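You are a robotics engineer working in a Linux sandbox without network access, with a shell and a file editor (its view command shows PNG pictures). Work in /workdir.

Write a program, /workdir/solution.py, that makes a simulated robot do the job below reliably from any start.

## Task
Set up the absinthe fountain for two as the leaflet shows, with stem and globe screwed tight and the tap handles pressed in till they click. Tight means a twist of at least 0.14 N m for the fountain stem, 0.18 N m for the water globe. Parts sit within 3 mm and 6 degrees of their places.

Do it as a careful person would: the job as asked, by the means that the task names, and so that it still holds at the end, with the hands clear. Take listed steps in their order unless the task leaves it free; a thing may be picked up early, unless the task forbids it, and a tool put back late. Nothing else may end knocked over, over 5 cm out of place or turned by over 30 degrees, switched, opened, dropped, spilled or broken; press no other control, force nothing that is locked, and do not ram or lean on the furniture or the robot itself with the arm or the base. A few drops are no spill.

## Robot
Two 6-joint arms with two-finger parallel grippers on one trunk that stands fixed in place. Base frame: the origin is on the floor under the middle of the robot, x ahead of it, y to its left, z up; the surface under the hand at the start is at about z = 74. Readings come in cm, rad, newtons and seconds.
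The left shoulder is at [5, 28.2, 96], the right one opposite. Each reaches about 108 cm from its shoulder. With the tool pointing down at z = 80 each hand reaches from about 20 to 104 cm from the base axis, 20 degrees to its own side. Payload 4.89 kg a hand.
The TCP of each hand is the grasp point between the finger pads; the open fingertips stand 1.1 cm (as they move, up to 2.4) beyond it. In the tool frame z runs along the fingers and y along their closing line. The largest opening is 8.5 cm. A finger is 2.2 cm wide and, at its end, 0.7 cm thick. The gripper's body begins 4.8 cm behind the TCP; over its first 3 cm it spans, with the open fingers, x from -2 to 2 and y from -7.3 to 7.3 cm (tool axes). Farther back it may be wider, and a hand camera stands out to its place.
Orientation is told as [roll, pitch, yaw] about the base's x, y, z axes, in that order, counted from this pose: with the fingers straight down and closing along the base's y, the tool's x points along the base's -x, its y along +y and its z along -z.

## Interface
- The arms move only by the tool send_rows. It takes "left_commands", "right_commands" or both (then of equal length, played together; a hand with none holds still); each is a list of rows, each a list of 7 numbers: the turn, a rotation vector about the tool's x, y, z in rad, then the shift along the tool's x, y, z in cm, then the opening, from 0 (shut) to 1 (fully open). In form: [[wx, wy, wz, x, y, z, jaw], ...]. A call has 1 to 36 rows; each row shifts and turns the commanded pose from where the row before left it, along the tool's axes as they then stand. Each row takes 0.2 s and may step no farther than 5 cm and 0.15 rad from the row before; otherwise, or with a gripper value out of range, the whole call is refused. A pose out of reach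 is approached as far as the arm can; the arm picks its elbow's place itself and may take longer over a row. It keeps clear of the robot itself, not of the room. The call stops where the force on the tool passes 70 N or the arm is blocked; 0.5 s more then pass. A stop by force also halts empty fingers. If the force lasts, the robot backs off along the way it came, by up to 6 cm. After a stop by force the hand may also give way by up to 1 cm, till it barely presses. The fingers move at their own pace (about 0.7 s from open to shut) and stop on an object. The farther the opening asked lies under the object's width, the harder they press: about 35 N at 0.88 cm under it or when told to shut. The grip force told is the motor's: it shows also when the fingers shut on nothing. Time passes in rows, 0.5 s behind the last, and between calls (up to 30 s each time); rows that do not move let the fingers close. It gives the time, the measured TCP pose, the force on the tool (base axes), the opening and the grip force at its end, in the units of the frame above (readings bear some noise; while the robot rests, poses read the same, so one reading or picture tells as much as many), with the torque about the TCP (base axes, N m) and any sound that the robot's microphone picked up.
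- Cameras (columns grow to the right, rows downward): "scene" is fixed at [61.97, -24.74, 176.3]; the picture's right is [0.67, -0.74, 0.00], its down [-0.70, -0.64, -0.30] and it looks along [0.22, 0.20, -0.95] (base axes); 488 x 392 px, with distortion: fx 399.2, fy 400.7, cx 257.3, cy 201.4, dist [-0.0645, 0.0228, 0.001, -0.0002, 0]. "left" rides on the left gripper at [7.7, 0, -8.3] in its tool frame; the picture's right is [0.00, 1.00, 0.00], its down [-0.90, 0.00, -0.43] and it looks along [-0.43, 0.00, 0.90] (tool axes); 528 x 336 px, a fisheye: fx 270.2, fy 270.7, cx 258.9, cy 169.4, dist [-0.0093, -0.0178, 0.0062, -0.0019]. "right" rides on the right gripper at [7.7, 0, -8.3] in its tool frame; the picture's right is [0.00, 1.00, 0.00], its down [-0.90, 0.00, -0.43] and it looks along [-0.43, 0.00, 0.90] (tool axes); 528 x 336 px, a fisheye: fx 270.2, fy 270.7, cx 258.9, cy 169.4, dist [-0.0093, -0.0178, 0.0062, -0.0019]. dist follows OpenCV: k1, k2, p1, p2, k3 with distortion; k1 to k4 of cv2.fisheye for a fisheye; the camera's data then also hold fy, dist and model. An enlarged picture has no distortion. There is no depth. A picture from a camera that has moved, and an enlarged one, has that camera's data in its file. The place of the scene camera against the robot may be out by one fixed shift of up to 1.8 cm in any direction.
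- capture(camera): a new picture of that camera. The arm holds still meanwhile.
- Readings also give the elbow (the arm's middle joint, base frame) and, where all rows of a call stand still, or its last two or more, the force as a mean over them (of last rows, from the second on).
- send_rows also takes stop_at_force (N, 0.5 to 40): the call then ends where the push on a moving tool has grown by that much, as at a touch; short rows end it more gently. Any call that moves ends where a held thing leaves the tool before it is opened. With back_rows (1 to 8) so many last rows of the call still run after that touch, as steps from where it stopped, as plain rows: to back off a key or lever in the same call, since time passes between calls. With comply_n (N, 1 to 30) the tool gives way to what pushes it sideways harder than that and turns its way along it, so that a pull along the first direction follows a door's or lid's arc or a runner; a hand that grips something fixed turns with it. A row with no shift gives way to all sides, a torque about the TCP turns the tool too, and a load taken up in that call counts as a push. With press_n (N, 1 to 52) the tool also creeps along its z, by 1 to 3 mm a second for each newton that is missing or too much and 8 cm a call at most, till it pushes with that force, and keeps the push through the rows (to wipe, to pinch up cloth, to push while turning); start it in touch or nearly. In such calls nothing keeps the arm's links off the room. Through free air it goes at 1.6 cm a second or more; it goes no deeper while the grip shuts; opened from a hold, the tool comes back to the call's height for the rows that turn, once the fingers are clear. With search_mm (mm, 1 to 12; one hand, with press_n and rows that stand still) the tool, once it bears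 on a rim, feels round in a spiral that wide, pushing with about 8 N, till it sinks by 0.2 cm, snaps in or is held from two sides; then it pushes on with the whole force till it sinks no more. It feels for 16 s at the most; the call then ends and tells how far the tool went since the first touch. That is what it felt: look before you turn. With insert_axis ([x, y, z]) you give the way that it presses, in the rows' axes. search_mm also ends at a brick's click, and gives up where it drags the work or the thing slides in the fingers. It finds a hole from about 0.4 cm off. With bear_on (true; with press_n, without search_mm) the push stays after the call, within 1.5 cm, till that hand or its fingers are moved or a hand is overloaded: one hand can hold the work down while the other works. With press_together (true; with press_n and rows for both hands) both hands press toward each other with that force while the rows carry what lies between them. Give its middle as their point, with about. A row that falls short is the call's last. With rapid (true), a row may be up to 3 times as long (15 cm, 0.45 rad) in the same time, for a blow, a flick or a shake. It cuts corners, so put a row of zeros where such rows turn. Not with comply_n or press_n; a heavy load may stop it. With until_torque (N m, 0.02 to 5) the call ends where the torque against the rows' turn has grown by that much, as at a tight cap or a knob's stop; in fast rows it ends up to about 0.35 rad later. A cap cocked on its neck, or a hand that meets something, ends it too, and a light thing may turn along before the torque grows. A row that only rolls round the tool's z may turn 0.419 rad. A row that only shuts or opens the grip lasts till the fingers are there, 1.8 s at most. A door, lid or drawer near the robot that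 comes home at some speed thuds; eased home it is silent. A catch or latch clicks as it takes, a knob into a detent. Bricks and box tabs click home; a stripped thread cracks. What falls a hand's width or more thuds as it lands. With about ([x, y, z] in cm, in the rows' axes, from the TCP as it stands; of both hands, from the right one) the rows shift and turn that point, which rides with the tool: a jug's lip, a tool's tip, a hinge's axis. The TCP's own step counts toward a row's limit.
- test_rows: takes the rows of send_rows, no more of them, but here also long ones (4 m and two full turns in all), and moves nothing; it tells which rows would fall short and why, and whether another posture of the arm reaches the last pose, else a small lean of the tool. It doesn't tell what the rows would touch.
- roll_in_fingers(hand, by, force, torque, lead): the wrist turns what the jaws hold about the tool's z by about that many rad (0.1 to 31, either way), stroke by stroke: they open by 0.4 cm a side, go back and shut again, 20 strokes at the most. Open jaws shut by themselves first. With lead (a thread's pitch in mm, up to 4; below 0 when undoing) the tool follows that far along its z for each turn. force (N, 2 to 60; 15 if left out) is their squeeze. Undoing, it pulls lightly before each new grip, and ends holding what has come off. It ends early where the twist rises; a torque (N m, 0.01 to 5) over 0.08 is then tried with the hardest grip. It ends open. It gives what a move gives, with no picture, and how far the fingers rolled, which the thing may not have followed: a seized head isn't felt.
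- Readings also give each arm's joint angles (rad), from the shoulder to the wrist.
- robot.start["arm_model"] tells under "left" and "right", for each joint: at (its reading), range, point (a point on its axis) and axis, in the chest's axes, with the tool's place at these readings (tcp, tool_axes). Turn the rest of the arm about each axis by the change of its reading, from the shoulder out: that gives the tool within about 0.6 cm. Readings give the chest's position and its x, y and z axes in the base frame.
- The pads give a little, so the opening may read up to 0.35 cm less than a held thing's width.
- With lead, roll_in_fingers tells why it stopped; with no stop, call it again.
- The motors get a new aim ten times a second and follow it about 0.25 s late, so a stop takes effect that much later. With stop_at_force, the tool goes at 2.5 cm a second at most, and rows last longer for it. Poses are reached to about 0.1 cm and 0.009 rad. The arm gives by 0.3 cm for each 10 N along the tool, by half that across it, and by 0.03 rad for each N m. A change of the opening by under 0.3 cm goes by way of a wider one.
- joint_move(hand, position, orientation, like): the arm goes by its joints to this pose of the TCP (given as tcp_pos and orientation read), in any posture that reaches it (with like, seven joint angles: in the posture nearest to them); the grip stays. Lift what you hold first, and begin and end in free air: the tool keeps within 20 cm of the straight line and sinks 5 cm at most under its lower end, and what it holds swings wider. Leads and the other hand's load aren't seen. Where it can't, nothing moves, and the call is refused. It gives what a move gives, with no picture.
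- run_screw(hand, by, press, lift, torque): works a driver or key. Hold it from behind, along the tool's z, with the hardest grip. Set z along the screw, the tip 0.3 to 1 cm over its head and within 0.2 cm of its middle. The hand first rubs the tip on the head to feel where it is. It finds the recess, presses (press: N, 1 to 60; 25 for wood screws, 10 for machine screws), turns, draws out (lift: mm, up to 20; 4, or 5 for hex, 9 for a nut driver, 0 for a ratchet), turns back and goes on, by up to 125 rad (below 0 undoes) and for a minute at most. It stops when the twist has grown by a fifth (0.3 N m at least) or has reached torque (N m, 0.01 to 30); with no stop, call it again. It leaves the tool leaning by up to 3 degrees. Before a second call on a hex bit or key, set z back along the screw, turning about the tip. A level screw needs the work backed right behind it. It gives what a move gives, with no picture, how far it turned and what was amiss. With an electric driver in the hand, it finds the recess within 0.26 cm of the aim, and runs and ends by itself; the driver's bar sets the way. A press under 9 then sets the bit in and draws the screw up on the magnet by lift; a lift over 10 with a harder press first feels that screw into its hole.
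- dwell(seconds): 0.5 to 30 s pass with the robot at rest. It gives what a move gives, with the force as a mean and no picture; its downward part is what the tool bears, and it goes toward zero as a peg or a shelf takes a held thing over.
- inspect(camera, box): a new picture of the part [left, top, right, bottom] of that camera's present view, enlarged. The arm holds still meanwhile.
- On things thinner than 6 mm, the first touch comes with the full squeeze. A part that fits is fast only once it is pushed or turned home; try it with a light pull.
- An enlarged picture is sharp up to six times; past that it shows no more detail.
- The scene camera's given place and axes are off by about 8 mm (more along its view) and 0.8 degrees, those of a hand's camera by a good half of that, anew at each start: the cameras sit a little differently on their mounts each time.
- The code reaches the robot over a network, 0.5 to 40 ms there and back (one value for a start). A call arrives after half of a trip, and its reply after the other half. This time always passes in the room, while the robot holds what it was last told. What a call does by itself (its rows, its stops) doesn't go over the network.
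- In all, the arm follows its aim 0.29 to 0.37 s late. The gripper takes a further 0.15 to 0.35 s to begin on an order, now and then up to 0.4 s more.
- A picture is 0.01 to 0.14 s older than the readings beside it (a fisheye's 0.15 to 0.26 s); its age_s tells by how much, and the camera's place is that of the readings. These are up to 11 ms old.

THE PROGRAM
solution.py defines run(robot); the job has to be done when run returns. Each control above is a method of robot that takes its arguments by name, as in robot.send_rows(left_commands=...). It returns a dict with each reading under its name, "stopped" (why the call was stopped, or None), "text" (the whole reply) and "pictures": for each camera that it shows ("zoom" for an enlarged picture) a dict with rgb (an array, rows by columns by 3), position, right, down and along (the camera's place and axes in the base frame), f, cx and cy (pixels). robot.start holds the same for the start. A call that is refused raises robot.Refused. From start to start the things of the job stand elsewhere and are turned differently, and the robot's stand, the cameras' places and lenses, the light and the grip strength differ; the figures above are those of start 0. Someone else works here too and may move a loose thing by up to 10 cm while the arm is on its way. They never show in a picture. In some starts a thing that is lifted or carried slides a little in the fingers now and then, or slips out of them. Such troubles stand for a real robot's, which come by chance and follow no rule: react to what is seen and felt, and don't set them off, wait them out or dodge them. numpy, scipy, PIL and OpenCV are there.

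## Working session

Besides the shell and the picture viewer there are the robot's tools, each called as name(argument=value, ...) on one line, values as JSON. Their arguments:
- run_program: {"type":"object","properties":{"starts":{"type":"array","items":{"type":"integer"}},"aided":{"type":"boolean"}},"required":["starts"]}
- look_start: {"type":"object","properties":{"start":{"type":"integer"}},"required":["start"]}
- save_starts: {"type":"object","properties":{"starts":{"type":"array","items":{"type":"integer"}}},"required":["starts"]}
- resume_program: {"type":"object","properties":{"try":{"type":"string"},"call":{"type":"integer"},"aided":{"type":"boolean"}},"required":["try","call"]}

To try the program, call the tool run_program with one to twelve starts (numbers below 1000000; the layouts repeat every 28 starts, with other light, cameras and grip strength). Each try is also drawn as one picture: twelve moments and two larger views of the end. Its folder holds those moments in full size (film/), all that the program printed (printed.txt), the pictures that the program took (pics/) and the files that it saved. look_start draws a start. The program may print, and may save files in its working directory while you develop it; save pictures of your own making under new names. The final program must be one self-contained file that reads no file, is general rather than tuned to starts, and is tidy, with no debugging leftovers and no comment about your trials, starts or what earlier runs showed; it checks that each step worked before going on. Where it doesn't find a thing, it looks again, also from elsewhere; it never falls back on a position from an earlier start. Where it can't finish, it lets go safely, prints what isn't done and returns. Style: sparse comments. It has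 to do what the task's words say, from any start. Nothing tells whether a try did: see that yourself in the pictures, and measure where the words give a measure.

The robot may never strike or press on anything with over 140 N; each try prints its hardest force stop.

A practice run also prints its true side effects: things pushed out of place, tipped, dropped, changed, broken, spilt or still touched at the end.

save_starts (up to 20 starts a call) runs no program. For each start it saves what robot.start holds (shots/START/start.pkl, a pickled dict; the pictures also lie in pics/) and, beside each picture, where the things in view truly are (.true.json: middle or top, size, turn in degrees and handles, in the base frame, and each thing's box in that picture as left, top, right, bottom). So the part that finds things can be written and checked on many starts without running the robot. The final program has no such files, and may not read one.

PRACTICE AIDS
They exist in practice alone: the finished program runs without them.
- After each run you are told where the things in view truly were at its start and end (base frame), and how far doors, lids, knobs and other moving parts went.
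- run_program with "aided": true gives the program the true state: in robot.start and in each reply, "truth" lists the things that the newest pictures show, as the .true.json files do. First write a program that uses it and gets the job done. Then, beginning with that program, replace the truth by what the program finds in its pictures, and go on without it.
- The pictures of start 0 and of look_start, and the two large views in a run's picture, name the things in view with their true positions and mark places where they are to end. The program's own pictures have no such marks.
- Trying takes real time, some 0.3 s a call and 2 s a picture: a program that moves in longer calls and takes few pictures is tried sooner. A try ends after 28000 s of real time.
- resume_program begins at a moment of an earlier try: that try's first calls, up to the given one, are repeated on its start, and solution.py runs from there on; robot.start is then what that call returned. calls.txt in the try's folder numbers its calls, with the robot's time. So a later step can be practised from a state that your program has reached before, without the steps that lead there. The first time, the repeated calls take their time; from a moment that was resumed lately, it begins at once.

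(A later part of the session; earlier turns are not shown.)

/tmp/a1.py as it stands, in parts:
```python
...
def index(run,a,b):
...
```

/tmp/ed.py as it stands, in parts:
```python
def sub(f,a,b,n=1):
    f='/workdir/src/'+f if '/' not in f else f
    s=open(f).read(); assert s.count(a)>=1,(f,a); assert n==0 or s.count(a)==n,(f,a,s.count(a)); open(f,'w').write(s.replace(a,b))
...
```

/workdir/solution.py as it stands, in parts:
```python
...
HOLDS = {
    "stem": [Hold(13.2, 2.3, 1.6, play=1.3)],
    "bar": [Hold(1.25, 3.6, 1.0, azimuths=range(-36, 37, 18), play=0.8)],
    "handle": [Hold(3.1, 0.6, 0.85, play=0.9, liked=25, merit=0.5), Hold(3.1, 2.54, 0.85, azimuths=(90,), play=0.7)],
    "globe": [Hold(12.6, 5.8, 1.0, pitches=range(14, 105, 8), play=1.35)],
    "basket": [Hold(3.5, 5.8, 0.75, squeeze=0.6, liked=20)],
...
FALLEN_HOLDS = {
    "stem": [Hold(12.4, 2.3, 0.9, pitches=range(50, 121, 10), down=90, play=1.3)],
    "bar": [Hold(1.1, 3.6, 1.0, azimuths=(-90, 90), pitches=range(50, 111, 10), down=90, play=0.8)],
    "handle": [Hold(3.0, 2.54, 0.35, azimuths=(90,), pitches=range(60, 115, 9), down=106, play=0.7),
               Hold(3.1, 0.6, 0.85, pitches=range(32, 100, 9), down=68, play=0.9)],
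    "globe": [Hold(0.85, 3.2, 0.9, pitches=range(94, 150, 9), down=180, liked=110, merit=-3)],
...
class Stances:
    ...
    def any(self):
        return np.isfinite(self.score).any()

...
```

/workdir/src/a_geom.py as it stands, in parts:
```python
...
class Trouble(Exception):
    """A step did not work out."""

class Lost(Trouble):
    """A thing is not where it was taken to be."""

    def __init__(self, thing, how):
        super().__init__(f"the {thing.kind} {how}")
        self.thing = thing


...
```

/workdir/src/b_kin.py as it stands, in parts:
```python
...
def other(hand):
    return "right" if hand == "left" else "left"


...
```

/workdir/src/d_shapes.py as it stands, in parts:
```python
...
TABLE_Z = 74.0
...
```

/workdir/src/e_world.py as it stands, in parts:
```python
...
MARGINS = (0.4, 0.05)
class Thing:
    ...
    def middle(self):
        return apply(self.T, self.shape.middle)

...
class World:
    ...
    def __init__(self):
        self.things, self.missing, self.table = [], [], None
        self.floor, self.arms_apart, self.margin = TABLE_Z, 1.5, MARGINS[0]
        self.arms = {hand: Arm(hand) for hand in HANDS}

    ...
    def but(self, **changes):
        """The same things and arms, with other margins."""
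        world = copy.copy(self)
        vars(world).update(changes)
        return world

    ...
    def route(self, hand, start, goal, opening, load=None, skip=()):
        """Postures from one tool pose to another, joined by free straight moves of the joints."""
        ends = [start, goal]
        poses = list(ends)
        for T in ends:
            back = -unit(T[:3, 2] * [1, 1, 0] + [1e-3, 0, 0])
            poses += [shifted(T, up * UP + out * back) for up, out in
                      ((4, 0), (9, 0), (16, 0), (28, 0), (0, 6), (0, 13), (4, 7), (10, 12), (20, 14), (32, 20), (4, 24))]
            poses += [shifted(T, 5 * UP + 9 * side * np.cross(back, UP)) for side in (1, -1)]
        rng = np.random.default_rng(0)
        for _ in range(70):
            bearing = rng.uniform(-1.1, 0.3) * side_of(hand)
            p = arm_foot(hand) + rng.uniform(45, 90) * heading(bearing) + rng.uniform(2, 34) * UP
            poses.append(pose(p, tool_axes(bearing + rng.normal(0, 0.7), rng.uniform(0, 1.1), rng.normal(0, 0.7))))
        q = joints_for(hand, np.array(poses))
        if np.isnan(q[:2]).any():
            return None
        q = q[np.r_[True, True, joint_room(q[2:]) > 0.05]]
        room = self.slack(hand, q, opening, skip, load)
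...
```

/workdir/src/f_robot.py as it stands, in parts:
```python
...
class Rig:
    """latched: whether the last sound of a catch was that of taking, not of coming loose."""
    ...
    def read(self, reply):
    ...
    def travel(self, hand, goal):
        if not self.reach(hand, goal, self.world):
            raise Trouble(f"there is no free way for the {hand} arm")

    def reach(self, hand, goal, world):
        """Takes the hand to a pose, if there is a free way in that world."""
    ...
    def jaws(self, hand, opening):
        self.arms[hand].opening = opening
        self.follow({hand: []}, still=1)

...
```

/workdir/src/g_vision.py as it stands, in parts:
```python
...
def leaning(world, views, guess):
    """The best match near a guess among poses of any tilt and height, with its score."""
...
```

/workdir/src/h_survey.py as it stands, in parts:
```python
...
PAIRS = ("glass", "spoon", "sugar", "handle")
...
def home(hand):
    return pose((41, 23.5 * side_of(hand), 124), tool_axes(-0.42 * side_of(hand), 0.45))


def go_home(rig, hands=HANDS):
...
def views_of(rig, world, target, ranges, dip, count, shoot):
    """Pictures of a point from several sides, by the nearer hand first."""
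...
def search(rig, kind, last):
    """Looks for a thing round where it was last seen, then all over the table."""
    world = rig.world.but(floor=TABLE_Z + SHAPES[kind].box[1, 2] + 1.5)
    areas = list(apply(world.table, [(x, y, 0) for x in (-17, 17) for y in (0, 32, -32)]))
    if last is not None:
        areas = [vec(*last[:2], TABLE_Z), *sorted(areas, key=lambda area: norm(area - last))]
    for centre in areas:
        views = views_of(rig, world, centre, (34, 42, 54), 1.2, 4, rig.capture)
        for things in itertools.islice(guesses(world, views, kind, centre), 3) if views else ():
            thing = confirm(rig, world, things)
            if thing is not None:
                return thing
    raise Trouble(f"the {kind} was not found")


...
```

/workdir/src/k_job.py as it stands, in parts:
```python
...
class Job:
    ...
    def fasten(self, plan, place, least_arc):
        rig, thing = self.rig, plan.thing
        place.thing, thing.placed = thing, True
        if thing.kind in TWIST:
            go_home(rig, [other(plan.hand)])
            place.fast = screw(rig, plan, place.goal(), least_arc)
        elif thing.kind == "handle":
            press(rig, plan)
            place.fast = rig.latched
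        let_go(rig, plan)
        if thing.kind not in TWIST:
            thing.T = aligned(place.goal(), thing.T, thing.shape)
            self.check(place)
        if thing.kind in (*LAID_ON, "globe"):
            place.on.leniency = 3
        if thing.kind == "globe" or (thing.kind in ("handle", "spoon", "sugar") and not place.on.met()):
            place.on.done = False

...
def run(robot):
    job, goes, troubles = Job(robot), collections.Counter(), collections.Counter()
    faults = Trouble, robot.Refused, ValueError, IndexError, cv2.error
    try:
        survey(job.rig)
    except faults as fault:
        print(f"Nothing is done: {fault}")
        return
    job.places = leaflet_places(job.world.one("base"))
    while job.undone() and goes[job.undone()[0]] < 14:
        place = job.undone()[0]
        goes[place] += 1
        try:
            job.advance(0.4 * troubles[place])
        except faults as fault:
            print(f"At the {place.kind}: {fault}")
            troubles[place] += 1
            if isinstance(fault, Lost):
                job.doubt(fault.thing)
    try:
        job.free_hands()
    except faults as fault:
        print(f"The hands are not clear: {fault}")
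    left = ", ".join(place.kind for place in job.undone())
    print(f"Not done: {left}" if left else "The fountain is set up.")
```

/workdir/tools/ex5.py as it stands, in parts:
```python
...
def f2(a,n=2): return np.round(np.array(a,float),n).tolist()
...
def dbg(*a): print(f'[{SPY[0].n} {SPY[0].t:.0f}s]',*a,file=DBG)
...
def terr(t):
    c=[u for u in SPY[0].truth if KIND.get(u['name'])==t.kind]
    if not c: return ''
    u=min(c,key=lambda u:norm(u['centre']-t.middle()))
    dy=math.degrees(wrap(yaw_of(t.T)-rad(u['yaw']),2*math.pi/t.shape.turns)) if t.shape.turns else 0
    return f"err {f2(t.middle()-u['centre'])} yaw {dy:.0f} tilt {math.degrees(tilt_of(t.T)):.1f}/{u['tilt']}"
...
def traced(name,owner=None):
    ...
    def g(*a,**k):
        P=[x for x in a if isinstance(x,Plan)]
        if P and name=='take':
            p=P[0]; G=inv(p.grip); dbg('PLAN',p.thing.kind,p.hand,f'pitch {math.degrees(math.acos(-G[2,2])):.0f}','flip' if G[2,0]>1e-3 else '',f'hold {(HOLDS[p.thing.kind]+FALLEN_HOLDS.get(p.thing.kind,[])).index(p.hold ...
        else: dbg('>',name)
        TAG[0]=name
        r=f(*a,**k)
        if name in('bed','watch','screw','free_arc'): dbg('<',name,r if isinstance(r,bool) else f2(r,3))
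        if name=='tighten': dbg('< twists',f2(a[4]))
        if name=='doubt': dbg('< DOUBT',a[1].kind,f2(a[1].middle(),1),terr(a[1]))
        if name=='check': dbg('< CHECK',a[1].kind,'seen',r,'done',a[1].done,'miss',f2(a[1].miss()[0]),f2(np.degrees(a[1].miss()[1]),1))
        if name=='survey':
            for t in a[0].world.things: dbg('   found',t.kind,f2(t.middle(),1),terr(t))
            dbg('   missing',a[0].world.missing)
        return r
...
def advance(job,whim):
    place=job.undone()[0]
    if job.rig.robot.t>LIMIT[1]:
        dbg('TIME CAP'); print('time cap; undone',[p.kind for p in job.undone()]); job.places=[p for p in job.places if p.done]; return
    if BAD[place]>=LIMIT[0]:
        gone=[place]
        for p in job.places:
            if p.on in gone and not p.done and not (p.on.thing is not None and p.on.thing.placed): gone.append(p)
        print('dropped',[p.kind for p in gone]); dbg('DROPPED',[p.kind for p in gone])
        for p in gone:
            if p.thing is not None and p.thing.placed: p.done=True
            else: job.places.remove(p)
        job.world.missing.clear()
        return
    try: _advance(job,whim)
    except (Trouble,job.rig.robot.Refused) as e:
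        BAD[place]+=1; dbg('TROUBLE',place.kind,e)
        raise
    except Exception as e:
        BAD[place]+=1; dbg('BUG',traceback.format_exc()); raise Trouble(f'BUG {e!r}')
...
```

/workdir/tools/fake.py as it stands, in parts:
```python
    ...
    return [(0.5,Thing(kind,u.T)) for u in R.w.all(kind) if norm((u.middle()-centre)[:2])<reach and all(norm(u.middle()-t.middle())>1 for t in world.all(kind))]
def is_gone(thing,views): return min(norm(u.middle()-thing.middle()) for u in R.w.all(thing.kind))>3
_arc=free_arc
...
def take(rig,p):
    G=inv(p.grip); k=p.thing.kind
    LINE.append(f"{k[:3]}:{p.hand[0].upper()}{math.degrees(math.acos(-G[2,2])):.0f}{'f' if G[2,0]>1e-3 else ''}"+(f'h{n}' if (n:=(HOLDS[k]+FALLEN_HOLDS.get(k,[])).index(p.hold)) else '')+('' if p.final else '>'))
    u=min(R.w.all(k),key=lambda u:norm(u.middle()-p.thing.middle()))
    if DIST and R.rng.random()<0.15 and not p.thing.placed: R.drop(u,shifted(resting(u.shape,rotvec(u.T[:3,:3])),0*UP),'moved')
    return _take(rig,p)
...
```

```bash
cd /workdir; cat /tmp/ed.py; cat /tmp/show.sh; cat /tmp/g3.py /tmp/g4.py /tmp/g5.py; ps aux | grep python | head; cat tools/pl1.py | head -20; ls; ls tries 2>/dev/null | tail -20
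```

```text
def sub(f,a,b,n=1):
    f='/workdir/src/'+f if '/' not in f else f
    s=open(f).read(); assert s.count(a)>=1,(f,a); assert n==0 or s.count(a)==n,(f,a,s.count(a)); open(f,'w').write(s.replace(a,b))
def cut(f,a,b,new):
    f='/workdir/src/'+f if '/' not in f else f
    s=open(f).read(); i=s.index(a); j=s.index(b,i) if b else len(s); open(f,'w').write(s[:i]+new+s[j:])
#!/bin/bash
# show.sh RUN_startN from to [f]
D=/workdir/runs/$1/dbg.txt
(if [ -z "$4" ]; then grep -v "\] fit " $D; else cat $D; fi) | awk -v a=$2 -v b=$3 '{n=substr($1,2)+0; if(n>=a&&n<=b) print}' | sed 's/stopped in row/S/; s/ (\(left\|right\) hand)://; s/the force on the tool changed by as much as was asked.*heard/.. heard/; s/the force on the tool changed.*//; s/the commanded pose.*heard/.. heard/; s/the commanded pose.*//; s/{.stop_at_force.: \([0-9.]*\)}/f\1/; s/{.until_torque.: \([0-9.]*\)}/t\1/; s/, / /g; s/  */ /g' | cut -c1-${W:-170}
import re,sys,itertools
run,a,b=sys.argv[1],int(sys.argv[2]),int(sys.argv[3])
L=[l for l in open(f'/workdir/runs/{run}/dbg.txt') if l[0]=='[' and a<=int(l[1:].split()[0])<=b]
last=None
for k,g in itertools.groupby(L,key=lambda l:(l.split()[0],l.split()[2],l.split()[3] if ' fit ' in l else l)):
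    g=list(g); l=g[0]
    if ' fit ' in l:
        sh=[float(re.search(r'share ([\d.]+)',x)[1]) for x in g]; sc=[s-(0.07 if i else 0)+(s>0.23) for i,s in enumerate(sh)]; l=g[sc.index(max(sc))]
        print(re.sub(r', ',' ',l.strip().replace(' fit','')).replace('share ','').replace('moved','mv'),f'({len(g)})')
    elif '  . ' in l: last=l
    elif '< bed' in l:
        m=re.search(r'(\[[-\d., ]+\]) F (\[.*?\])',last); print(l.split()[0],'bed',l.split()[-1],m[1].replace(',',''),m[2].replace(',',''))
    elif re.search('PLAN|TROUBLE|CHECK|DOUBT',l): print(l.strip()[:150])
import re,sys,itertools,glob,numpy as np,collections
R=collections.defaultdict(list)
for f in sorted(sum((glob.glob(f'/workdir/runs/{r}_start*/dbg.txt') for r in sys.argv[1:]),[])):
    L=[l for l in open(f) if l[0]=='[']; cur=None
    for k,g in itertools.groupby(L,key=lambda l:(l.split()[0],l.split()[2],l.split()[3] if ' fit ' in l else l)):
        g=list(g); l=g[0]
        if 'PLAN' in l: cur=dict(kind=l.split()[3],beds=0,fits=[],call=l.split()[0][1:],run=f[14:-8]); R[cur['kind']].append(cur)
        elif cur and ' fit ' in l and not cur['beds'] and 'err' in l:
            sh=[float(re.search(r'share ([\d.]+)',x)[1]) for x in g]; sc=[s-(0.07 if i else 0)+(s>0.23) for i,s in enumerate(sh)]; l=g[sc.index(max(sc))]
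            cur['fits'].append(np.array(eval(re.search(r'err (\[.*?\])',l)[1])))
        elif cur and '< bed' in l: cur['beds']+=1
for k,v in R.items():
    print(k,' '.join(f"{np.linalg.norm((c['fits'][-2]-c['fits'][-1])[:2]):.2f}/{c['beds']}" for c in v if c['beds'] and len(c['fits'])>1))
import re,sys,glob
for d in sorted(glob.glob('/workdir/runs/01[2-9]_*'))+sorted(glob.glob('/workdir/runs/0[2-9]?_*')):
    try: L=open(d+'/dbg.txt').read().split('\n')
    except: continue
    out=[]; kind=None; state=0
    for l in L:
        m=re.search(r'PLAN (\w+) (\w+) pitch (\d+)',l)
        if m: kind=m[1]; state=0; best=None; pitch=m[3]
        if '> put' in l or '> set_down' in l: state=1; best=None
        if 'left the tool' in l: out.append(f'{kind}:DROP'); state=0
        m=re.search(r'fit (\w+) \[.*?\] share ([\d.]+) moved \[(.*?)\] ([\d.]+)deg',l)
        if m and state==1 and m[1]==kind:
            if best is None or float(m[2])>best[0]+0.07: best=(float(m[2]),m[3],m[4])
        if state==1 and best and '  . ' in l:
            v=[float(x) for x in best[1].split(',')]
            out.append(f'{kind}:{v[2]:+.2f}/{(v[0]**2+v[1]**2)**.5:.2f}/{best[2]}'); state=2
    print(d.split('/')[-1],' '.join(out))
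agent     8095  0.0  0.0   4320  2644 ?        S    02:56   0:00 grep python
exec(open('/workdir/tools/dev.py').read())
from truth import things
def truth_world(s):
    st=pickle.load(open(f'/workdir/shots/{s}/start.pkl','rb'))
    class R: start=st
    w=World(); rig=Rig(R,w); V=[rig.view(c,st['pictures'][c]) for c in ('left','right','scene')]
    w.table=find_table(V)
    try:
        L=loadpk(f'010_start{s}' if s else '009_start0'); w.table=find_table(L[:7])
    except Exception: L=None
    for u in things(s):
        k=KIND[u['name']]; sh=SHAPES[k]; R_=rot_z(rad(u['yaw']))
        if k=='leaflet': continue
        if u['tilt']>20: R_=rot([0,rad(u['tilt']),0])
        w.things.append(Thing(k,pose(np.array(u['centre'])-R_@sh.middle,R_)))
    if L: keep,w.things=w.things,[]; w.things=keep+[find(w,L[:6],'leaflet',2,[(0,74)],2,yaws=yaw_of(w.table)+np.radians(np.arange(-125,-54,5)))[0][1]]
    else: w.things.append(Thing('leaflet',w.table@pose((11,-24,0),rot_z(rad(-88)))))
    for h,a in w.arms.items(): a.T=a.aim=home(h)
    return w
if __name__=='__main__':
__pycache__
pics
runs
shots
solution.py
src
start0
tools
view
```

```bash
cd /workdir; export OMP_NUM_THREADS=1; python3 - <<'E'
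exec(open('/tmp/ed.py').read())
sub('/workdir/tools/ex5.py',"f'hold {(HOLDS[p.thing.kind]+FALLEN_HOLDS.get(p.thing.kind,[])).index(p.hold)}'","'hold',f'rough{p.hold.width:.1f}' if p.hold.rough else (HOLDS[p.thing.kind]+FALLEN_HOLDS.get(p.thing.kind,[])).index(p.hold)")
sub('/workdir/tools/fake.py',"(f'h{n}' if (n:=(HOLDS[k]+FALLEN_HOLDS.get(k,[])).index(p.hold)) else '')","('rough' if p.hold.rough else f'h{n}' if (n:=(HOLDS[k]+FALLEN_HOLDS.get(k,[])).index(p.hold)) else '')")
sub('/workdir/tools/fake.py',"def is_gone(","def leaning(world,views,guess): return 0.0,guess\ndef is_gone(")
E
(timeout 550 python3 tools/fake.py 8 9 12 13 > /tmp/f1.txt 2>&1 &) ; timeout 550 python3 tools/fake.py -d 14 15 16 > /tmp/f2.txt 2>&1; sleep 5; cat /tmp/f1.txt /tmp/f2.txt
```

```text
== 8
The fountain is set up.
  ste:R38 a135 glo:R46> bar:L30 han:L22 han:L38h1 glo:R38 a135 bas:L22 lid:L22 gla:R46 gla:L46 spo:L38 spo:R30 sug:L54f sug:L46
  sim 964s calls 323 pics 190 cpu 49s {'plan_move': 31, 'trapped_parts': 19, 'put': 7} OK 
== 9
The fountain is set up.
  ste:L38 a120 bar:L38 han:L38h1 han:L38h1 glo:L62 a120 bas:L38 lid:L38 gla:R46 gla:R46> gla:L46 spo:R38 spo:R46 sug:L54f sug:L38
  sim 1039s calls 339 pics 190 cpu 44s {'plan_move': 21, 'trapped_parts': 8, 'put': 9} OK 
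== 12
The fountain is set up.
  ste:L38 a135 bar:L38 han:R22 han:L22f glo:L38 a120 bas:L22 lid:L30 gla:R46f gla:R46 spo:R38 spo:R38 sug:R38 sug:R54f
  sim 970s calls 318 pics 183 cpu 63s {'plan_move': 33, 'trapped_parts': 15, 'put': 15, 'screw': 6} OK 
== 13
The fountain is set up.
  ste:L38 a135 bar:L38 han:L30 han:R30 glo:L46 a135 bas:L22 lid:L30 gla:L46 gla:R46 spo:L38h1 spo:L38h1 sug:L46 sug:R46
  sim 955s calls 309 pics 183 cpu 52s {'plan_move': 27, 'trapped_parts': 13, 'put': 10, 'screw': 6} OK 
== 14
  * slip handle [ 71. -17.] tilt 0
At the handle: the handle slipped out of the fingers
At the handle: the handle is no longer at its place
  * slip globe [ 82. -20.] tilt 71
At the globe: the globe slipped out of the fingers
  * slip basket [68.  6.] tilt 82
At the basket: the basket slipped out of the fingers
  * moved spoon [ 51. -12.] tilt 0
At the spoon: the spoon is no longer where it was seen
  HIT table take
  HIT table take
  HIT table take
  * slip spoon [ 53. -13.] tilt 0
At the spoon: the spoon slipped out of the fingers
  HIT table take
  HIT table take
  * slip sugar [ 44. -13.] tilt 0
At the sugar: the sugar slipped out of the fingers
The fountain is set up.
  ste:R38 a135 bar:L38 han:L30 han:L30 han:L22f glo:R30 glo:R62 a120 bas:L22 bas:L30f lid:L22 gla:L46 gla:L46 spo:L38 spo:L38 spo:L38h2 spo:R38fh3 sug:L54f sug:L46 sug:L46
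  sim 1354s calls 426 pics 257 cpu 102s {'plan_move': 68, 'trapped_parts': 50, 'vantage': 10, 'put': 11, 'search': 8} OK 
== 15
  * slip sugar [ 93. -13.] tilt 0
At the stem: the sugar slipped out of the fingers
  * moved bar [70.  3.] tilt 0
At the bar: the bar is no longer where it was seen
  * slip handle [70. 32.] tilt 68
At the handle: the handle slipped out of the fingers
  * slip globe [86. 20.] tilt 71
At the globe: the globe slipped out of the fingers
  * slip glass [ 63. -12.] tilt 88
At the glass: the glass slipped out of the fingers
  * moved spoon [ 85. -32.] tilt 0
At the spoon: the spoon is no longer where it was seen
  HIT table take
  HIT table take
  HIT table take
  * slip spoon [65. -1.] tilt 0
At the spoon: the spoon slipped out of the fingers
  HIT table take
  HIT table take
  HIT table take
The fountain is set up.
  sug:R30> sug:R22f> ste:R38 a135 bar:R38f bar:R38f han:R22 han:L22 han:L30f glo:L38 glo:R46 a135 bas:L22 lid:R22 gla:R46 gla:R46 gla:R54f spo:R38 spo:R38 spo:R22h2 spo:R30h2 sug:R46 sug:R54f
  sim 1424s calls 436 pics 267 cpu 136s {'plan_move': 91, 'trapped_parts': 68, 'vantage': 11, 'search': 10, 'put': 11, 'screw': 6} OK 
== 16
  * slip handle [71.  0.] tilt 106
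At the handle: the handle slipped out of the fingers
  * moved glass [ 97. -18.] tilt 0
At the glass: the glass is no longer where it was seen
  * slip glass [ 82. -10.] tilt 0
At the glass: the glass slipped out of the fingers
  * moved spoon [ 82. -21.] tilt 0
At the spoon: the spoon is no longer where it was seen
  HIT table take
  HIT table take
The fountain is set up.
  ste:L38 a135 bar:L38 han:L30 han:L30f han:L69h2 glo:L54 a135 bas:R46 lid:L30 gla:L54 gla:R54f gla:L62 gla:R46 spo:L38h1 spo:L30h3 spo:L38h1 sug:L46 sug:R38
  sim 1188s calls 367 pics 227 cpu 74s {'plan_move': 44, 'trapped_parts': 29, 'vantage': 8, 'put': 10} OK 
```

```bash
cd /workdir; grep -h -B2 -A1 "left the tool" runs/01[2-4]_*/dbg.txt | cut -c1-330 | head -50; python3 /tmp/g5.py; sed -n 1,400p runs/014_start1/dbg.txt | awk '{n=substr($1,2)+0; if(n>=52&&n<=68) print}' | grep -v "\] fit" | cut -c1-200
```

```text
[188 457s]   . l 3  [71.51, -5.2, 78.99] F [0.0, 0.2, 0.0] T [0.03, -0.02, 0.01] w 2.42 0.1  
[189 458s]   . l 1  [71.53, -5.2, 78.86] F [-0.0, 0.0, 0.1] T [0.02, -0.01, 0.0] w 0.6 33.1  
[190 460s]   . l 9 {'stop_at_force': 12} [71.54, -5.28, 81.4] F [-0.2, -0.2, 0.0] T [0.01, -0.01, 0.01] w 0.0 27.3 stopped in row 9 (left hand): the held thing left the tool; the commanded pose is now the measured one stopped in row 9 (left hand): the held thing left the tool; the commanded pose is now the measured one
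[190 460s] TROUBLE handle the handle slipped out of the fingers
--
[561 1248s]   . r 9 {'stop_at_force': 12} [84.58, -29.72, 87.67] F [0.1, 0.3, -1.0] T [-0.01, -0.03, 0.01] w 5.61 17.9  
[561 1248s] > put
[562 1254s]   . r 29  [83.15, -14.35, 89.89] F [-0.4, -0.3, -0.3] T [0.03, 0.0, 0.01] w 5.01 0.1 stopped in row 26 (right hand): the held thing left the tool; the commanded pose is now the measured one stopped in row 26 (right hand): the held thing left the tool; the commanded pose is now the measured one
[562 1254s] TROUBLE glass the glass slipped out of the fingers
--
[632 1414s]   . r 9 {'stop_at_force': 12} [67.58, -36.67, 79.69] F [-0.2, 0.0, -0.2] T [0.03, 0.0, 0.01] w 0.0 24.0  
[632 1414s] TROUBLE spoon the spoon slipped out of the fingers
[633 1415s]   . r 18  [67.58, -36.68, 79.68] F [-0.1, -0.7, 0.1] T [-0.02, 0.0, 0.0] w 0.0 24.5 stopped in row 1 (right hand): the held thing left the tool; the commanded pose is now the measured one stopped in row 1 (right hand): the held thing left the tool; the commanded pose is now the measured one
[633 1415s] TROUBLE spoon the right arm was stopped on its way: stopped in row 1 (right hand): the held thing left the tool; the commanded pose is now the measured one
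[634 1419s]   . r 18  [40.97, -23.53, 123.96] F [-0.3, -0.0, -0.1] T [-0.04, 0.03, -0.03] w 0.0 23.8  
--
[175 427s]   . l 9 {'stop_at_force': 12} [69.35, 9.86, 81.5] F [-0.0, 0.1, -0.3] T [-0.03, -0.02, -0.02] w 0.6 32.6  
[175 427s] > put
[176 430s]   . l 22  [74.81, 5.99, 101.91] F [0.1, 0.7, 0.4] T [0.02, -0.01, 0.01] w 0.0 25.2 stopped in row 12 (left hand): the held thing left the tool; the commanded pose is now the measured one heard: thud stopped in row 12 (left hand): the held thing left the tool; the commanded pose is now the measured one
[176 430s] TROUBLE handle the handle slipped out of the fingers
--
[247 594s]   . l 9 {'stop_at_force': 12} [71.9, 27.29, 81.55] F [0.0, -0.2, -0.4] T [-0.01, 0.0, 0.01] w 0.61 40.8  
[247 594s] > put
[248 597s]   . l 34  [79.92, 25.97, 90.82] F [0.5, 0.3, -0.2] T [-0.01, 0.0, 0.04] w 0.0 34.0 stopped in row 15 (left hand): the held thing left the tool; the commanded pose is now the measured one stopped in row 15 (left hand): the held thing left the tool; the commanded pose is now the measured one
[248 597s] TROUBLE handle the handle slipped out of the fingers
--
[178 428s]   . l 9 {'stop_at_force': 12} [69.16, 26.31, 81.41] F [-0.0, 0.1, -0.1] T [-0.01, -0.03, 0.04] w 0.6 37.0  
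[178 428s] > put
[179 434s]   . l 36  [77.54, 7.0, 97.11] F [0.7, 0.2, -1.2] T [0.0, 0.04, 0.01] w 0.0 30.2 stopped in row 27 (left hand): the held thing left the tool; the commanded pose is now the measured one heard: thud stopped in row 27 (left hand): the held thing left the tool; the commanded pose is now the measured one
[179 434s] TROUBLE handle the handle slipped out of the fingers
--
[548 1279s]   . l 9 {'stop_at_force': 12} [100.21, 2.97, 80.93] F [-0.2, -0.2, -0.6] T [-0.02, -0.02, 0.02] w 1.76 38.3  
[548 1279s] > put
[549 1283s]   . l 36  [92.98, 23.3, 84.59] F [0.3, -0.4, -0.4] T [0.0, 0.01, 0.02] w 1.07 0.1 stopped in row 10 (left hand): the held thing left the tool; the commanded pose is now the measured one stopped in row 10 (left hand): the held thing left the tool; the commanded pose is now the measured one
[549 1283s] TROUBLE lid the lid slipped out of the fingers
012_start0 stem:-0.05/0.08/0.6 bar:+0.05/0.01/0.3 handle:+0.06/0.02/0.6 handle:+0.10/0.04/1.1 globe:+0.10/0.04/1.0 globe:-0.04/0.08/0.4 globe:+0.21/0.50/2.1 globe:+0.01/0.04/0.3 glass:+0.02/0.05/0.2 glass:+0.02/0.11/0.8 spoon:+0.00/0.05/0.8 spoon:-0.03/0.16/0.8 sugar:-0.01/0.04/1.2
012_start10 stem:+0.01/0.08/0.4 bar:+0.06/0.02/0.1 handle:DROP globe:-0.62/0.48/6.5 globe:-0.05/0.17/2.6 globe:-0.01/0.01/0.8 globe:+0.01/0.32/4.7 basket:-0.26/0.06/0.2 lid:+0.10/0.07/1.1 glass:-0.12/0.17/2.3 glass:DROP glass:+0.20/0.30/1.5 spoon:-0.02/0.24/1.0 spoon:DROP spoon:DROP spoon:+0.09/0.12/1.0 sugar:-0.37/0.42/1.6 sugar:+0.06/0.03/0.9
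012_start11 stem:-0.08/0.17/1.3 bar:+0.01/0.04/0.7 handle:-0.01/0.10/1.2 handle:+0.04/0.09/0.9 globe:-0.06/0.05/1.6 basket:+0.01/0.13/1.2 lid:+0.10/0.06/0.6 glass:+0.01/0.06/0.8 glass:+0.04/0.08/0.4 spoon:+0.06/0.09/1.4 spoon:+0.07/0.07/0.8 sugar:+0.03/0.05/1.2
012_start17 sugar:+0.08/0.02/0.7 stem:-0.00/0.05/0.5 bar:+0.06/0.10/0.6 handle:+0.08/0.04/1.3 handle:+0.13/0.09/0.4 globe:-0.19/0.23/0.2 globe:-0.83/0.68/6.4 globe:-0.46/0.43/2.0 globe:-0.50/0.49/2.7 globe:-0.52/0.51/2.5 globe:-0.55/0.53/2.8 globe:-0.48/0.48/2.3 globe:-0.55/0.57/3.1 globe:-0.52/0.50/2.4 globe:-0.55/0.53/2.8
012_start4 sugar:+0.11/0.01/1.8 sugar:-0.12/0.02/1.0 stem:+0.02/0.06/0.2 bar:+0.02/0.02/0.3 handle:+0.04/0.08/1.4 handle:-0.01/0.13/0.7 glass:+0.01/0.04/0.5 glass:+0.05/0.09/0.2 spoon:-0.00/0.14/0.8 spoon:+0.05/0.11/1.3 sugar:-0.12/0.09/1.1 sugar:-0.00/0.06/1.8
012_start6 sugar:+0.14/0.09/1.5 stem:+0.06/0.14/0.6 bar:+0.10/0.15/0.2 handle:+0.07/0.09/1.4 handle:-0.12/0.06/1.8 globe:+0.06/0.18/1.3 basket:+0.10/0.22/0.8 lid:+0.15/0.22/0.9 glass:+0.11/0.25/0.2 glass:+0.10/0.12/1.5
013_start0 stem:+0.03/0.06/0.1 bar:+0.04/0.01/3.7 handle:+0.09/0.05/0.6 handle:+0.11/0.05/1.0 globe:-0.08/0.05/0.9 basket:+0.06/0.04/0.4 lid:+0.07/0.04/0.5 glass:+0.10/0.16/0.6 glass:+0.04/0.06/0.9 glass:+0.13/0.17/0.3 spoon:+0.03/0.07/0.9 spoon:+0.06/0.15/0.5 spoon:-0.02/0.10/1.0 sugar:+0.04/0.07/1.7 sugar:+0.14/0.09/1.2
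013_start10 stem:-0.11/0.06/0.1 bar:+0.06/0.06/0.3 handle:DROP handle:-0.14/0.06/1.8 handle:+0.06/0.08/1.5 globe:-0.35/0.08/8.7 globe:+0.03/0.58/4.0 basket:+0.04/0.06/0.7 lid:+0.03/0.03/0.4 glass:+0.10/0.11/1.5 glass:+0.02/0.07/0.9 glass:+0.11/0.07/0.4 spoon:-0.07/0.24/2.3 spoon:+0.08/0.15/0.4 sugar:+0.05/0.09/2.9 sugar:+0.10/0.12/2.3
013_start17 sugar:+0.05/0.08/0.5 stem:+0.11/0.05/0.4 bar:+0.15/0.20/0.2 handle:+0.12/0.07/0.1 handle:+0.16/0.07/0.5 globe:-0.11/0.04/1.5 globe:-0.26/0.33/1.5 globe:+0.08/0.07/0.7 globe:-0.05/0.08/0.2 basket:+0.05/0.05/0.8 lid:+0.17/0.07/0.3 glass:+0.08/0.12/0.6 glass:+0.10/0.10/0.5 spoon:+0.01/0.13/1.2 spoon:+0.02/0.15/1.8 sugar:+0.00/0.04/3.0 sugar:+0.07/0.04/1.7 spoon:-0.02/0.21/1.9
013_start4 sugar:+0.09/0.04/1.7 sugar:+0.01/0.04/0.7 stem:-0.15/0.03/0.4 bar:+0.00/0.02/0.2 handle:+0.03/0.12/1.5 handle:-0.00/0.09/2.0 globe:-0.01/0.03/0.1 basket:+0.02/0.08/1.0 lid:+0.06/0.03/0.6 glass:+0.00/0.09/0.8 glass:+0.05/0.06/0.2 spoon:-0.05/0.04/0.7 spoon:+0.06/0.08/1.1 sugar:-0.14/0.03/0.5 sugar:-0.22/0.20/4.4
014_start1 stem:-0.19/0.16/0.2 bar:+0.05/0.13/0.1 handle:-0.19/0.10/2.4 handle:DROP globe:+0.05/0.14/0.5 globe:+0.02/0.01/0.6 globe:-0.06/0.09/0.2 globe:+0.03/0.03/0.8
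014_start2 stem:+0.07/0.05/0.1 bar:+0.11/0.07/0.4 handle:DROP handle:+0.08/0.09/2.4 globe:+0.04/0.11/0.4 globe:+0.03/0.02/0.3 globe:-0.46/0.13/0.4 basket:+0.09/0.03/0.2 lid:DROP lid:+0.10/0.04/0.8 glass:+0.05/0.13/0.9 glass:+0.15/0.23/0.9 spoon:+0.01/0.13/1.8 spoon:+0.03/0.07/0.9 sugar:+0.08/0.04/2.0 sugar:+0.14/0.05/2.3 sugar:+0.10/0.10/0.4
014_start3 stem:-0.03/0.11/0.2 bar:+0.03/0.07/0.4 handle:+0.11/0.04/1.4 handle:+0.08/0.08/0.4 globe:+0.02/0.03/0.2 globe:-0.00/0.15/1.3 globe:-0.06/0.11/0.3 basket:+0.05/0.09/0.9 lid:+0.09/0.04/0.7 glass:+0.02/0.02/0.5 glass:+0.07/0.01/0.8 spoon:-0.01/0.23/1.0 spoon:-0.02/0.09/1.2 sugar:+0.07/0.09/1.0 sugar:+0.04/0.02/2.7
014_start5 sugar:+0.11/0.08/0.9 stem:+0.02/0.02/0.3 bar:+0.12/0.09/0.4 handle:+0.11/0.06/1.6 handle:+0.15/0.05/0.4 globe:+0.07/0.02/0.3 basket:+0.03/0.01/0.6 lid:+0.12/0.04/0.2 glass:+0.15/0.22/0.2 glass:+0.11/0.23/0.4 spoon:-0.01/0.18/1.2 spoon:+0.06/0.04/0.8 sugar:-0.01/0.09/2.8 sugar:+0.08/0.12/2.7
014_start7 stem:+0.02/0.10/0.1 bar:+0.07/0.08/0.1 handle:+0.07/0.05/1.0 handle:+0.17/0.07/0.8 globe:+0.08/0.04/0.1 basket:+0.09/0.15/0.6 lid:+0.11/0.12/1.5 glass:+0.12/0.09/0.6 glass:+0.07/0.08/0.4 spoon:+0.07/0.30/0.8 spoon:-0.02/0.19/1.1 sugar:-0.07/0.03/1.5 sugar:-0.20/0.02/2.5
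[52 131s]   . l 3  [87.48, 11.9, 94.01] F [-0.2, -0.1, -3.0] T [-0.01, 0.0, 0.05] w 2.24 36.6  
[53 133s]   . l 3  [87.46, 12.04, 94.19] F [0.0, 0.0, -3.0] T [-0.01, 0.03, -0.02] w 2.24 36.0  
[53 133s] > measure_load
[56 134s]   . l 3 {'stop_at_force': 5} [87.46, 11.84, 93.9] F [0.2, 0.0, -2.7] T [0.02, 0.04, 0.0] w 2.24 36.2  
[57 136s]   . l 3  [87.45, 12.0, 93.91] F [-0.1, 0.1, -3.0] T [-0.03, 0.02, 0.01] w 2.24 36.4  
[58 137s]   . l 3  [87.49, 11.84, 93.92] F [0.1, -0.2, -2.9] T [-0.02, 0.02, -0.03] w 2.24 36.2  
[59 138s]   . l 3  [87.4, 12.0, 93.85] F [0.0, 0.1, -3.0] T [-0.03, 0.0, 0.0] w 2.24 35.9  
[60 140s]   . l 3  [87.43, 11.85, 93.88] F [0.2, -0.2, -3.1] T [-0.03, 0.02, 0.03] w 2.24 36.3  
[60 140s] > bed
[61 143s]   . l 23 {'stop_at_force': 3} [87.57, 12.02, 92.92] F [4.7, -1.0, -2.5] T [-0.02, 0.09, -0.03] w 2.24 36.2 stopped in row 12 (left hand): the force on the tool changed by as much as was aske
[62 144s]   . l 3  [87.63, 12.02, 92.91] F [2.6, 0.1, -2.6] T [0.04, 0.14, 0.0] w 2.24 36.3  
[63 145s]   . l 12 {'stop_at_force': 3} [87.62, 12.02, 92.91] F [1.9, 1.6, -1.6] T [0.09, 0.03, -0.02] w 2.24 36.1 stopped in row 5 (left hand): the force on the tool changed by as much as was asked; 
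[63 145s] < bed 0.575
[63 145s] TROUBLE stem there is no free way for the right arm
[63 145s] > let_go
[64 150s]   . l 1  [87.54, 11.93, 92.9] F [0.7, 0.6, -0.5] T [0.0, 0.03, -0.01] w 4.87 0.1  
[65 154s]   . l 16 {'stop_at_force': 2.5} [84.26, 9.2, 98.45] F [-0.1, -0.1, -0.2] T [-0.05, -0.02, -0.03] w 4.87 0.0  
[66 163s]   . r 36  [41.26, -23.34, 124.0] F [-0.6, 0.0, 0.3] T [0.03, -0.01, 0.01] w 8.52 0.0  
[67 164s]   . r 2  [41.28, -23.35, 123.99] F [-0.0, 0.0, -0.1] T [-0.01, 0.01, -0.03] w 8.52 0.2  
[68 169s]   . l 20  [40.71, 23.61, 123.93] F [-0.0, 0.0, -0.1] T [-0.03, -0.02, -0.01] w 4.87 0.0  
```

```bash
cd /workdir; export OMP_NUM_THREADS=1; cp -r src /tmp/src_bak_0305; python3 - <<'E'
exec(open('/tmp/ed.py').read())
sub('e_world.py',"self.floor, self.arms_apart, self.margin = TABLE_Z, 1.5, MARGINS[0]","self.floor, self.arms_apart, self.margin, self.seed = TABLE_Z, 1.5, MARGINS[0], 0")
sub('e_world.py',"rng = np.random.default_rng(0)\n        for _ in range(70):","rng = np.random.default_rng(self.seed)\n        for _ in range(70):")
sub('f_robot.py',"""        if not self.reach(hand, goal, self.world):
""","""        if not any(self.reach(hand, goal, self.world.but(seed=seed)) for seed in range(4)):
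""")
sub('k_job.py',"""            go_home(rig, [other(plan.hand)])
            place.fast = screw""","""            rig.reach(other(plan.hand), home(other(plan.hand)), self.world)
            place.fast = screw""")
sub('a_geom.py','''class Lost(Trouble):''','''class Missing(Trouble):
    """A thing is nowhere to be seen."""


class Lost(Trouble):''')
sub('h_survey.py',"""    for centre in areas:
        views = views_of(rig, world, centre, (34, 42, 54), 1.2, 4, rig.capture)""","""    for dip, centre in itertools.product((1.2, 0.8), areas):
        views = views_of(rig, world, centre, (34, 42, 54), dip, 4, rig.capture)""")
sub('h_survey.py',"""raise Trouble(f"the {kind} was not found")""","""raise Missing(f"the {kind} was not found")""")
sub('k_job.py',"""            troubles[place] += 1
""","""            troubles[place] += 1
            if isinstance(fault, Missing):
                break
""")
sub('/workdir/tools/ex5.py',"""        BAD[place]+=1; dbg('TROUBLE',place.kind,e)
        raise""","""        BAD[place]+=1; dbg('TROUBLE',place.kind,e)
        if isinstance(e,Missing): BAD[place]=99; raise Trouble(str(e))
        raise""")
E
cat > tools/ex6.py <<'E'

# practice only: opens the fingers somewhere on a carry, to exercise the recovery
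LIMIT[:]=[7,4200]
DROP=dict(rng=None,count=collections.Counter(),armed=None,p=0.6,kinds=None)
_carry=carry
def carry(rig,hand,goal,height,support=None):
    if DROP['rng'] is None: DROP['rng']=np.random.default_rng(int(abs(rig.robot.start['left_tcp_pos'][0])*100))
    t=rig.arms[hand].load; key=t.kind
    if DROP['count'][key]<(2 if key in PAIRS else 1) and (DROP['kinds'] is None or key in DROP['kinds']) and DROP['rng'].random()<DROP['p']: DROP['count'][key]+=1; DROP['armed']=hand
    try: return _carry(rig,hand,goal,height,support)
    finally: DROP['armed']=None
_follow=Rig.follow
def follow(rig,ways,still=2,**o):
    h=DROP['armed']
    if h in ways and len(ways[h])>5:
        DROP['armed']=None; arm=rig.arms[h]; P=ways[h]; k=int(DROP['rng'].integers(2,len(P)+1)); shut=arm.opening; t=arm.load
        _follow(rig,{h:P[:k]},0); dbg('LET FALL',t.kind,f2(t.middle(),1),k,len(P))
        arm.load=None; rig.jaws(h,min(arm.width+1.2,8.5)); arm.load=t; arm.opening=shut
        _follow(rig,{h:[]},4)
        return None
    return _follow(rig,ways,still,**o)
Rig.follow=follow
_search=search
def search(rig,kind,last):
    t=_search(rig,kind,last); dbg('< FOUND',kind,f2(t.middle(),1),terr(t)); return t
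E
bash tools/mk.sh tools/ex6.py
```

```text
2478 solution.py
```

run_program(starts=[8,12], aided=true)

```text
start 8: the program ran to its end; ended at 4520 s after 2007 calls; force stops 0; side effects: none; picture: runs/015_start8/film.png
truly, at the start (base frame, cm): fountain base middle [70.9, -10.1, 76.6], turned -179.0 degrees; tap crossbar middle [82.4, 3.0, 75.1], turned 13.0 degrees; ice basket middle [67.4, 13.0, 75.9], turned -78.0 degrees; fountain lid middle [67.2, 2.2, 76.0], turned -101.0 degrees; absinthe glass middle [34.7, 2.4, 79.3], turned -172.0 degrees; slotted spoon middle [47.0, 8.4, 75.3], turned -174.0 degrees; sugar cube middle [41.1, -11.0, 74.8], turned -42.0 degrees; absinthe glass middle [50.8, -16.3, 79.3], turned -74.0 degrees; slotted spoon middle [47.7, 1.6, 75.3], turned -174.0 degrees; sugar cube middle [58.4, 7.0, 74.8], turned 64.0 degrees; fountain stem middle [97.9, -11.5, 84.3], turned -63.0 degrees; tap handle middle [85.1, 13.5, 75.9], turned 23.0 degrees; tap handle middle [94.3, 12.3, 75.9], turned 58.0 degrees; water globe middle [106.4, -7.7, 80.7], turned 35.0 degrees; leaflet middle [59.6, -36.7, 87.3], turned 178.0 degrees; spoon rest middle [47.1, 5.0, 74.6], turned -174.0 degrees
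truly, at the end (base frame, cm): fountain base middle [70.8, -10.1, 76.6], turned -179.0 degrees; tap crossbar middle [70.9, -10.1, 94.1], turned -11.0 degrees; ice basket middle [81.7, 6.7, 76.7], turned 91.0 degrees; fountain lid middle [67.8, 8.3, 76.0], turned -102.0 degrees; absinthe glass middle [34.7, 2.4, 79.3], turned -172.0 degrees; slotted spoon middle [47.0, 8.4, 75.3], turned -174.0 degrees; sugar cube middle [41.1, -11.0, 74.8], turned -42.0 degrees; absinthe glass middle [50.8, -16.3, 79.3], turned -74.0 degrees; slotted spoon middle [47.7, 1.6, 75.3], turned -174.0 degrees; sugar cube middle [58.4, 7.0, 74.8], turned 64.0 degrees; fountain stem middle [70.8, -10.1, 87.2], turned 125.0 degrees; tap handle middle [81.8, -8.2, 76.6], turned 137.0 degrees; tap handle middle [77.1, -7.3, 77.7], turned 7.0 degrees; water globe middle [70.8, -10.1, 102.0], turned -28.0 degrees
At the stem: the stem slipped out of the fingers
At the stem: the stem has been shifted
At the stem: the fingers met something on their way to the stem
At the bar: the bar slipped out of the fingers
At the bar: the globe slipped out of the fingers
At the bar: the bar cannot be taken to its place as it was seen
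At the handle: the handle does not go down onto its place
At the handle: the handle slipped out of the fingers
At the handle: the handle was not between the fingers as planned
At the handle: the handle is no longer at its place
At the handle: the handle met something over its place
At the handle: the handle slipped out of the fingers
At the handle: the handle does not go down onto its place
dropped ['handle']
At the handle: the handle does not go down onto its place
At the handle: the handle does not go down onto its place
At the handle: the handle does not go down onto its place
At the handle: the handle does not go down onto its place
At the handle: the handle does not go down onto its place
At the handle: the handle does not go down onto its place
At the handle: the handle does not go down onto its place
dropped ['handle']
At the bar: no hand can get at the bar
At the bar: no hand can get at the bar
At the bar: no hand can get at the bar
At the bar: no hand can get at the bar
dropped ['bar']
At the basket: the basket is no longer where it was seen
At the basket: the basket slipped out of the fingers
time cap; undone ['basket', 'lid', 'glass', 'glass', 'spoon', 'spoon', 'sugar', 'sugar']
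The fountain is set up.

start 12: the program ran to its end; ended at 1888 s after 628 calls; force stops 0; side effects: ab lid on the floor; picture: runs/015_start12/film.png
truly, at the start (base frame, cm): fountain base middle [83.6, 0.3, 76.6], turned -90.0 degrees; tap crossbar middle [62.2, 13.1, 75.1], turned 95.0 degrees; ice basket middle [76.3, -23.0, 75.9], turned -74.0 degrees; fountain lid middle [71.1, 2.1, 76.0], turned 11.0 degrees; absinthe glass middle [91.4, -27.2, 79.3], turned -168.0 degrees; slotted spoon middle [62.1, -23.3, 75.3], turned -88.0 degrees; sugar cube middle [94.6, -17.7, 74.8], turned 164.0 degrees; absinthe glass middle [95.5, -7.7, 79.3], turned -105.0 degrees; slotted spoon middle [68.9, -23.1, 75.3], turned -88.0 degrees; sugar cube middle [73.8, -16.8, 74.8], turned 111.0 degrees; fountain stem middle [79.9, 31.6, 84.3], turned -2.0 degrees; tap handle middle [74.5, 12.5, 75.9], turned -113.0 degrees; tap handle middle [69.4, 29.1, 75.9], turned -16.0 degrees; water globe middle [92.2, 39.2, 80.7], turned -57.0 degrees; drying block middle [63.8, 31.0, 75.0], turned -90.0 degrees; spoon rest middle [65.5, -23.5, 74.6], turned -88.0 degrees
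truly, at the end (base frame, cm): 
truly, parts that move: back bar lamp switch rocker turns from -7 (shut) to 7 (open) degrees: 7 at the start, 7 to 7 on the way, 7 at the end
At the bar: the bar slipped out of the fingers
At the bar: the bar is no longer at its place
Not done: bar, handle, handle, globe, basket, lid, glass, glass, spoon, spoon, sugar, sugar
```

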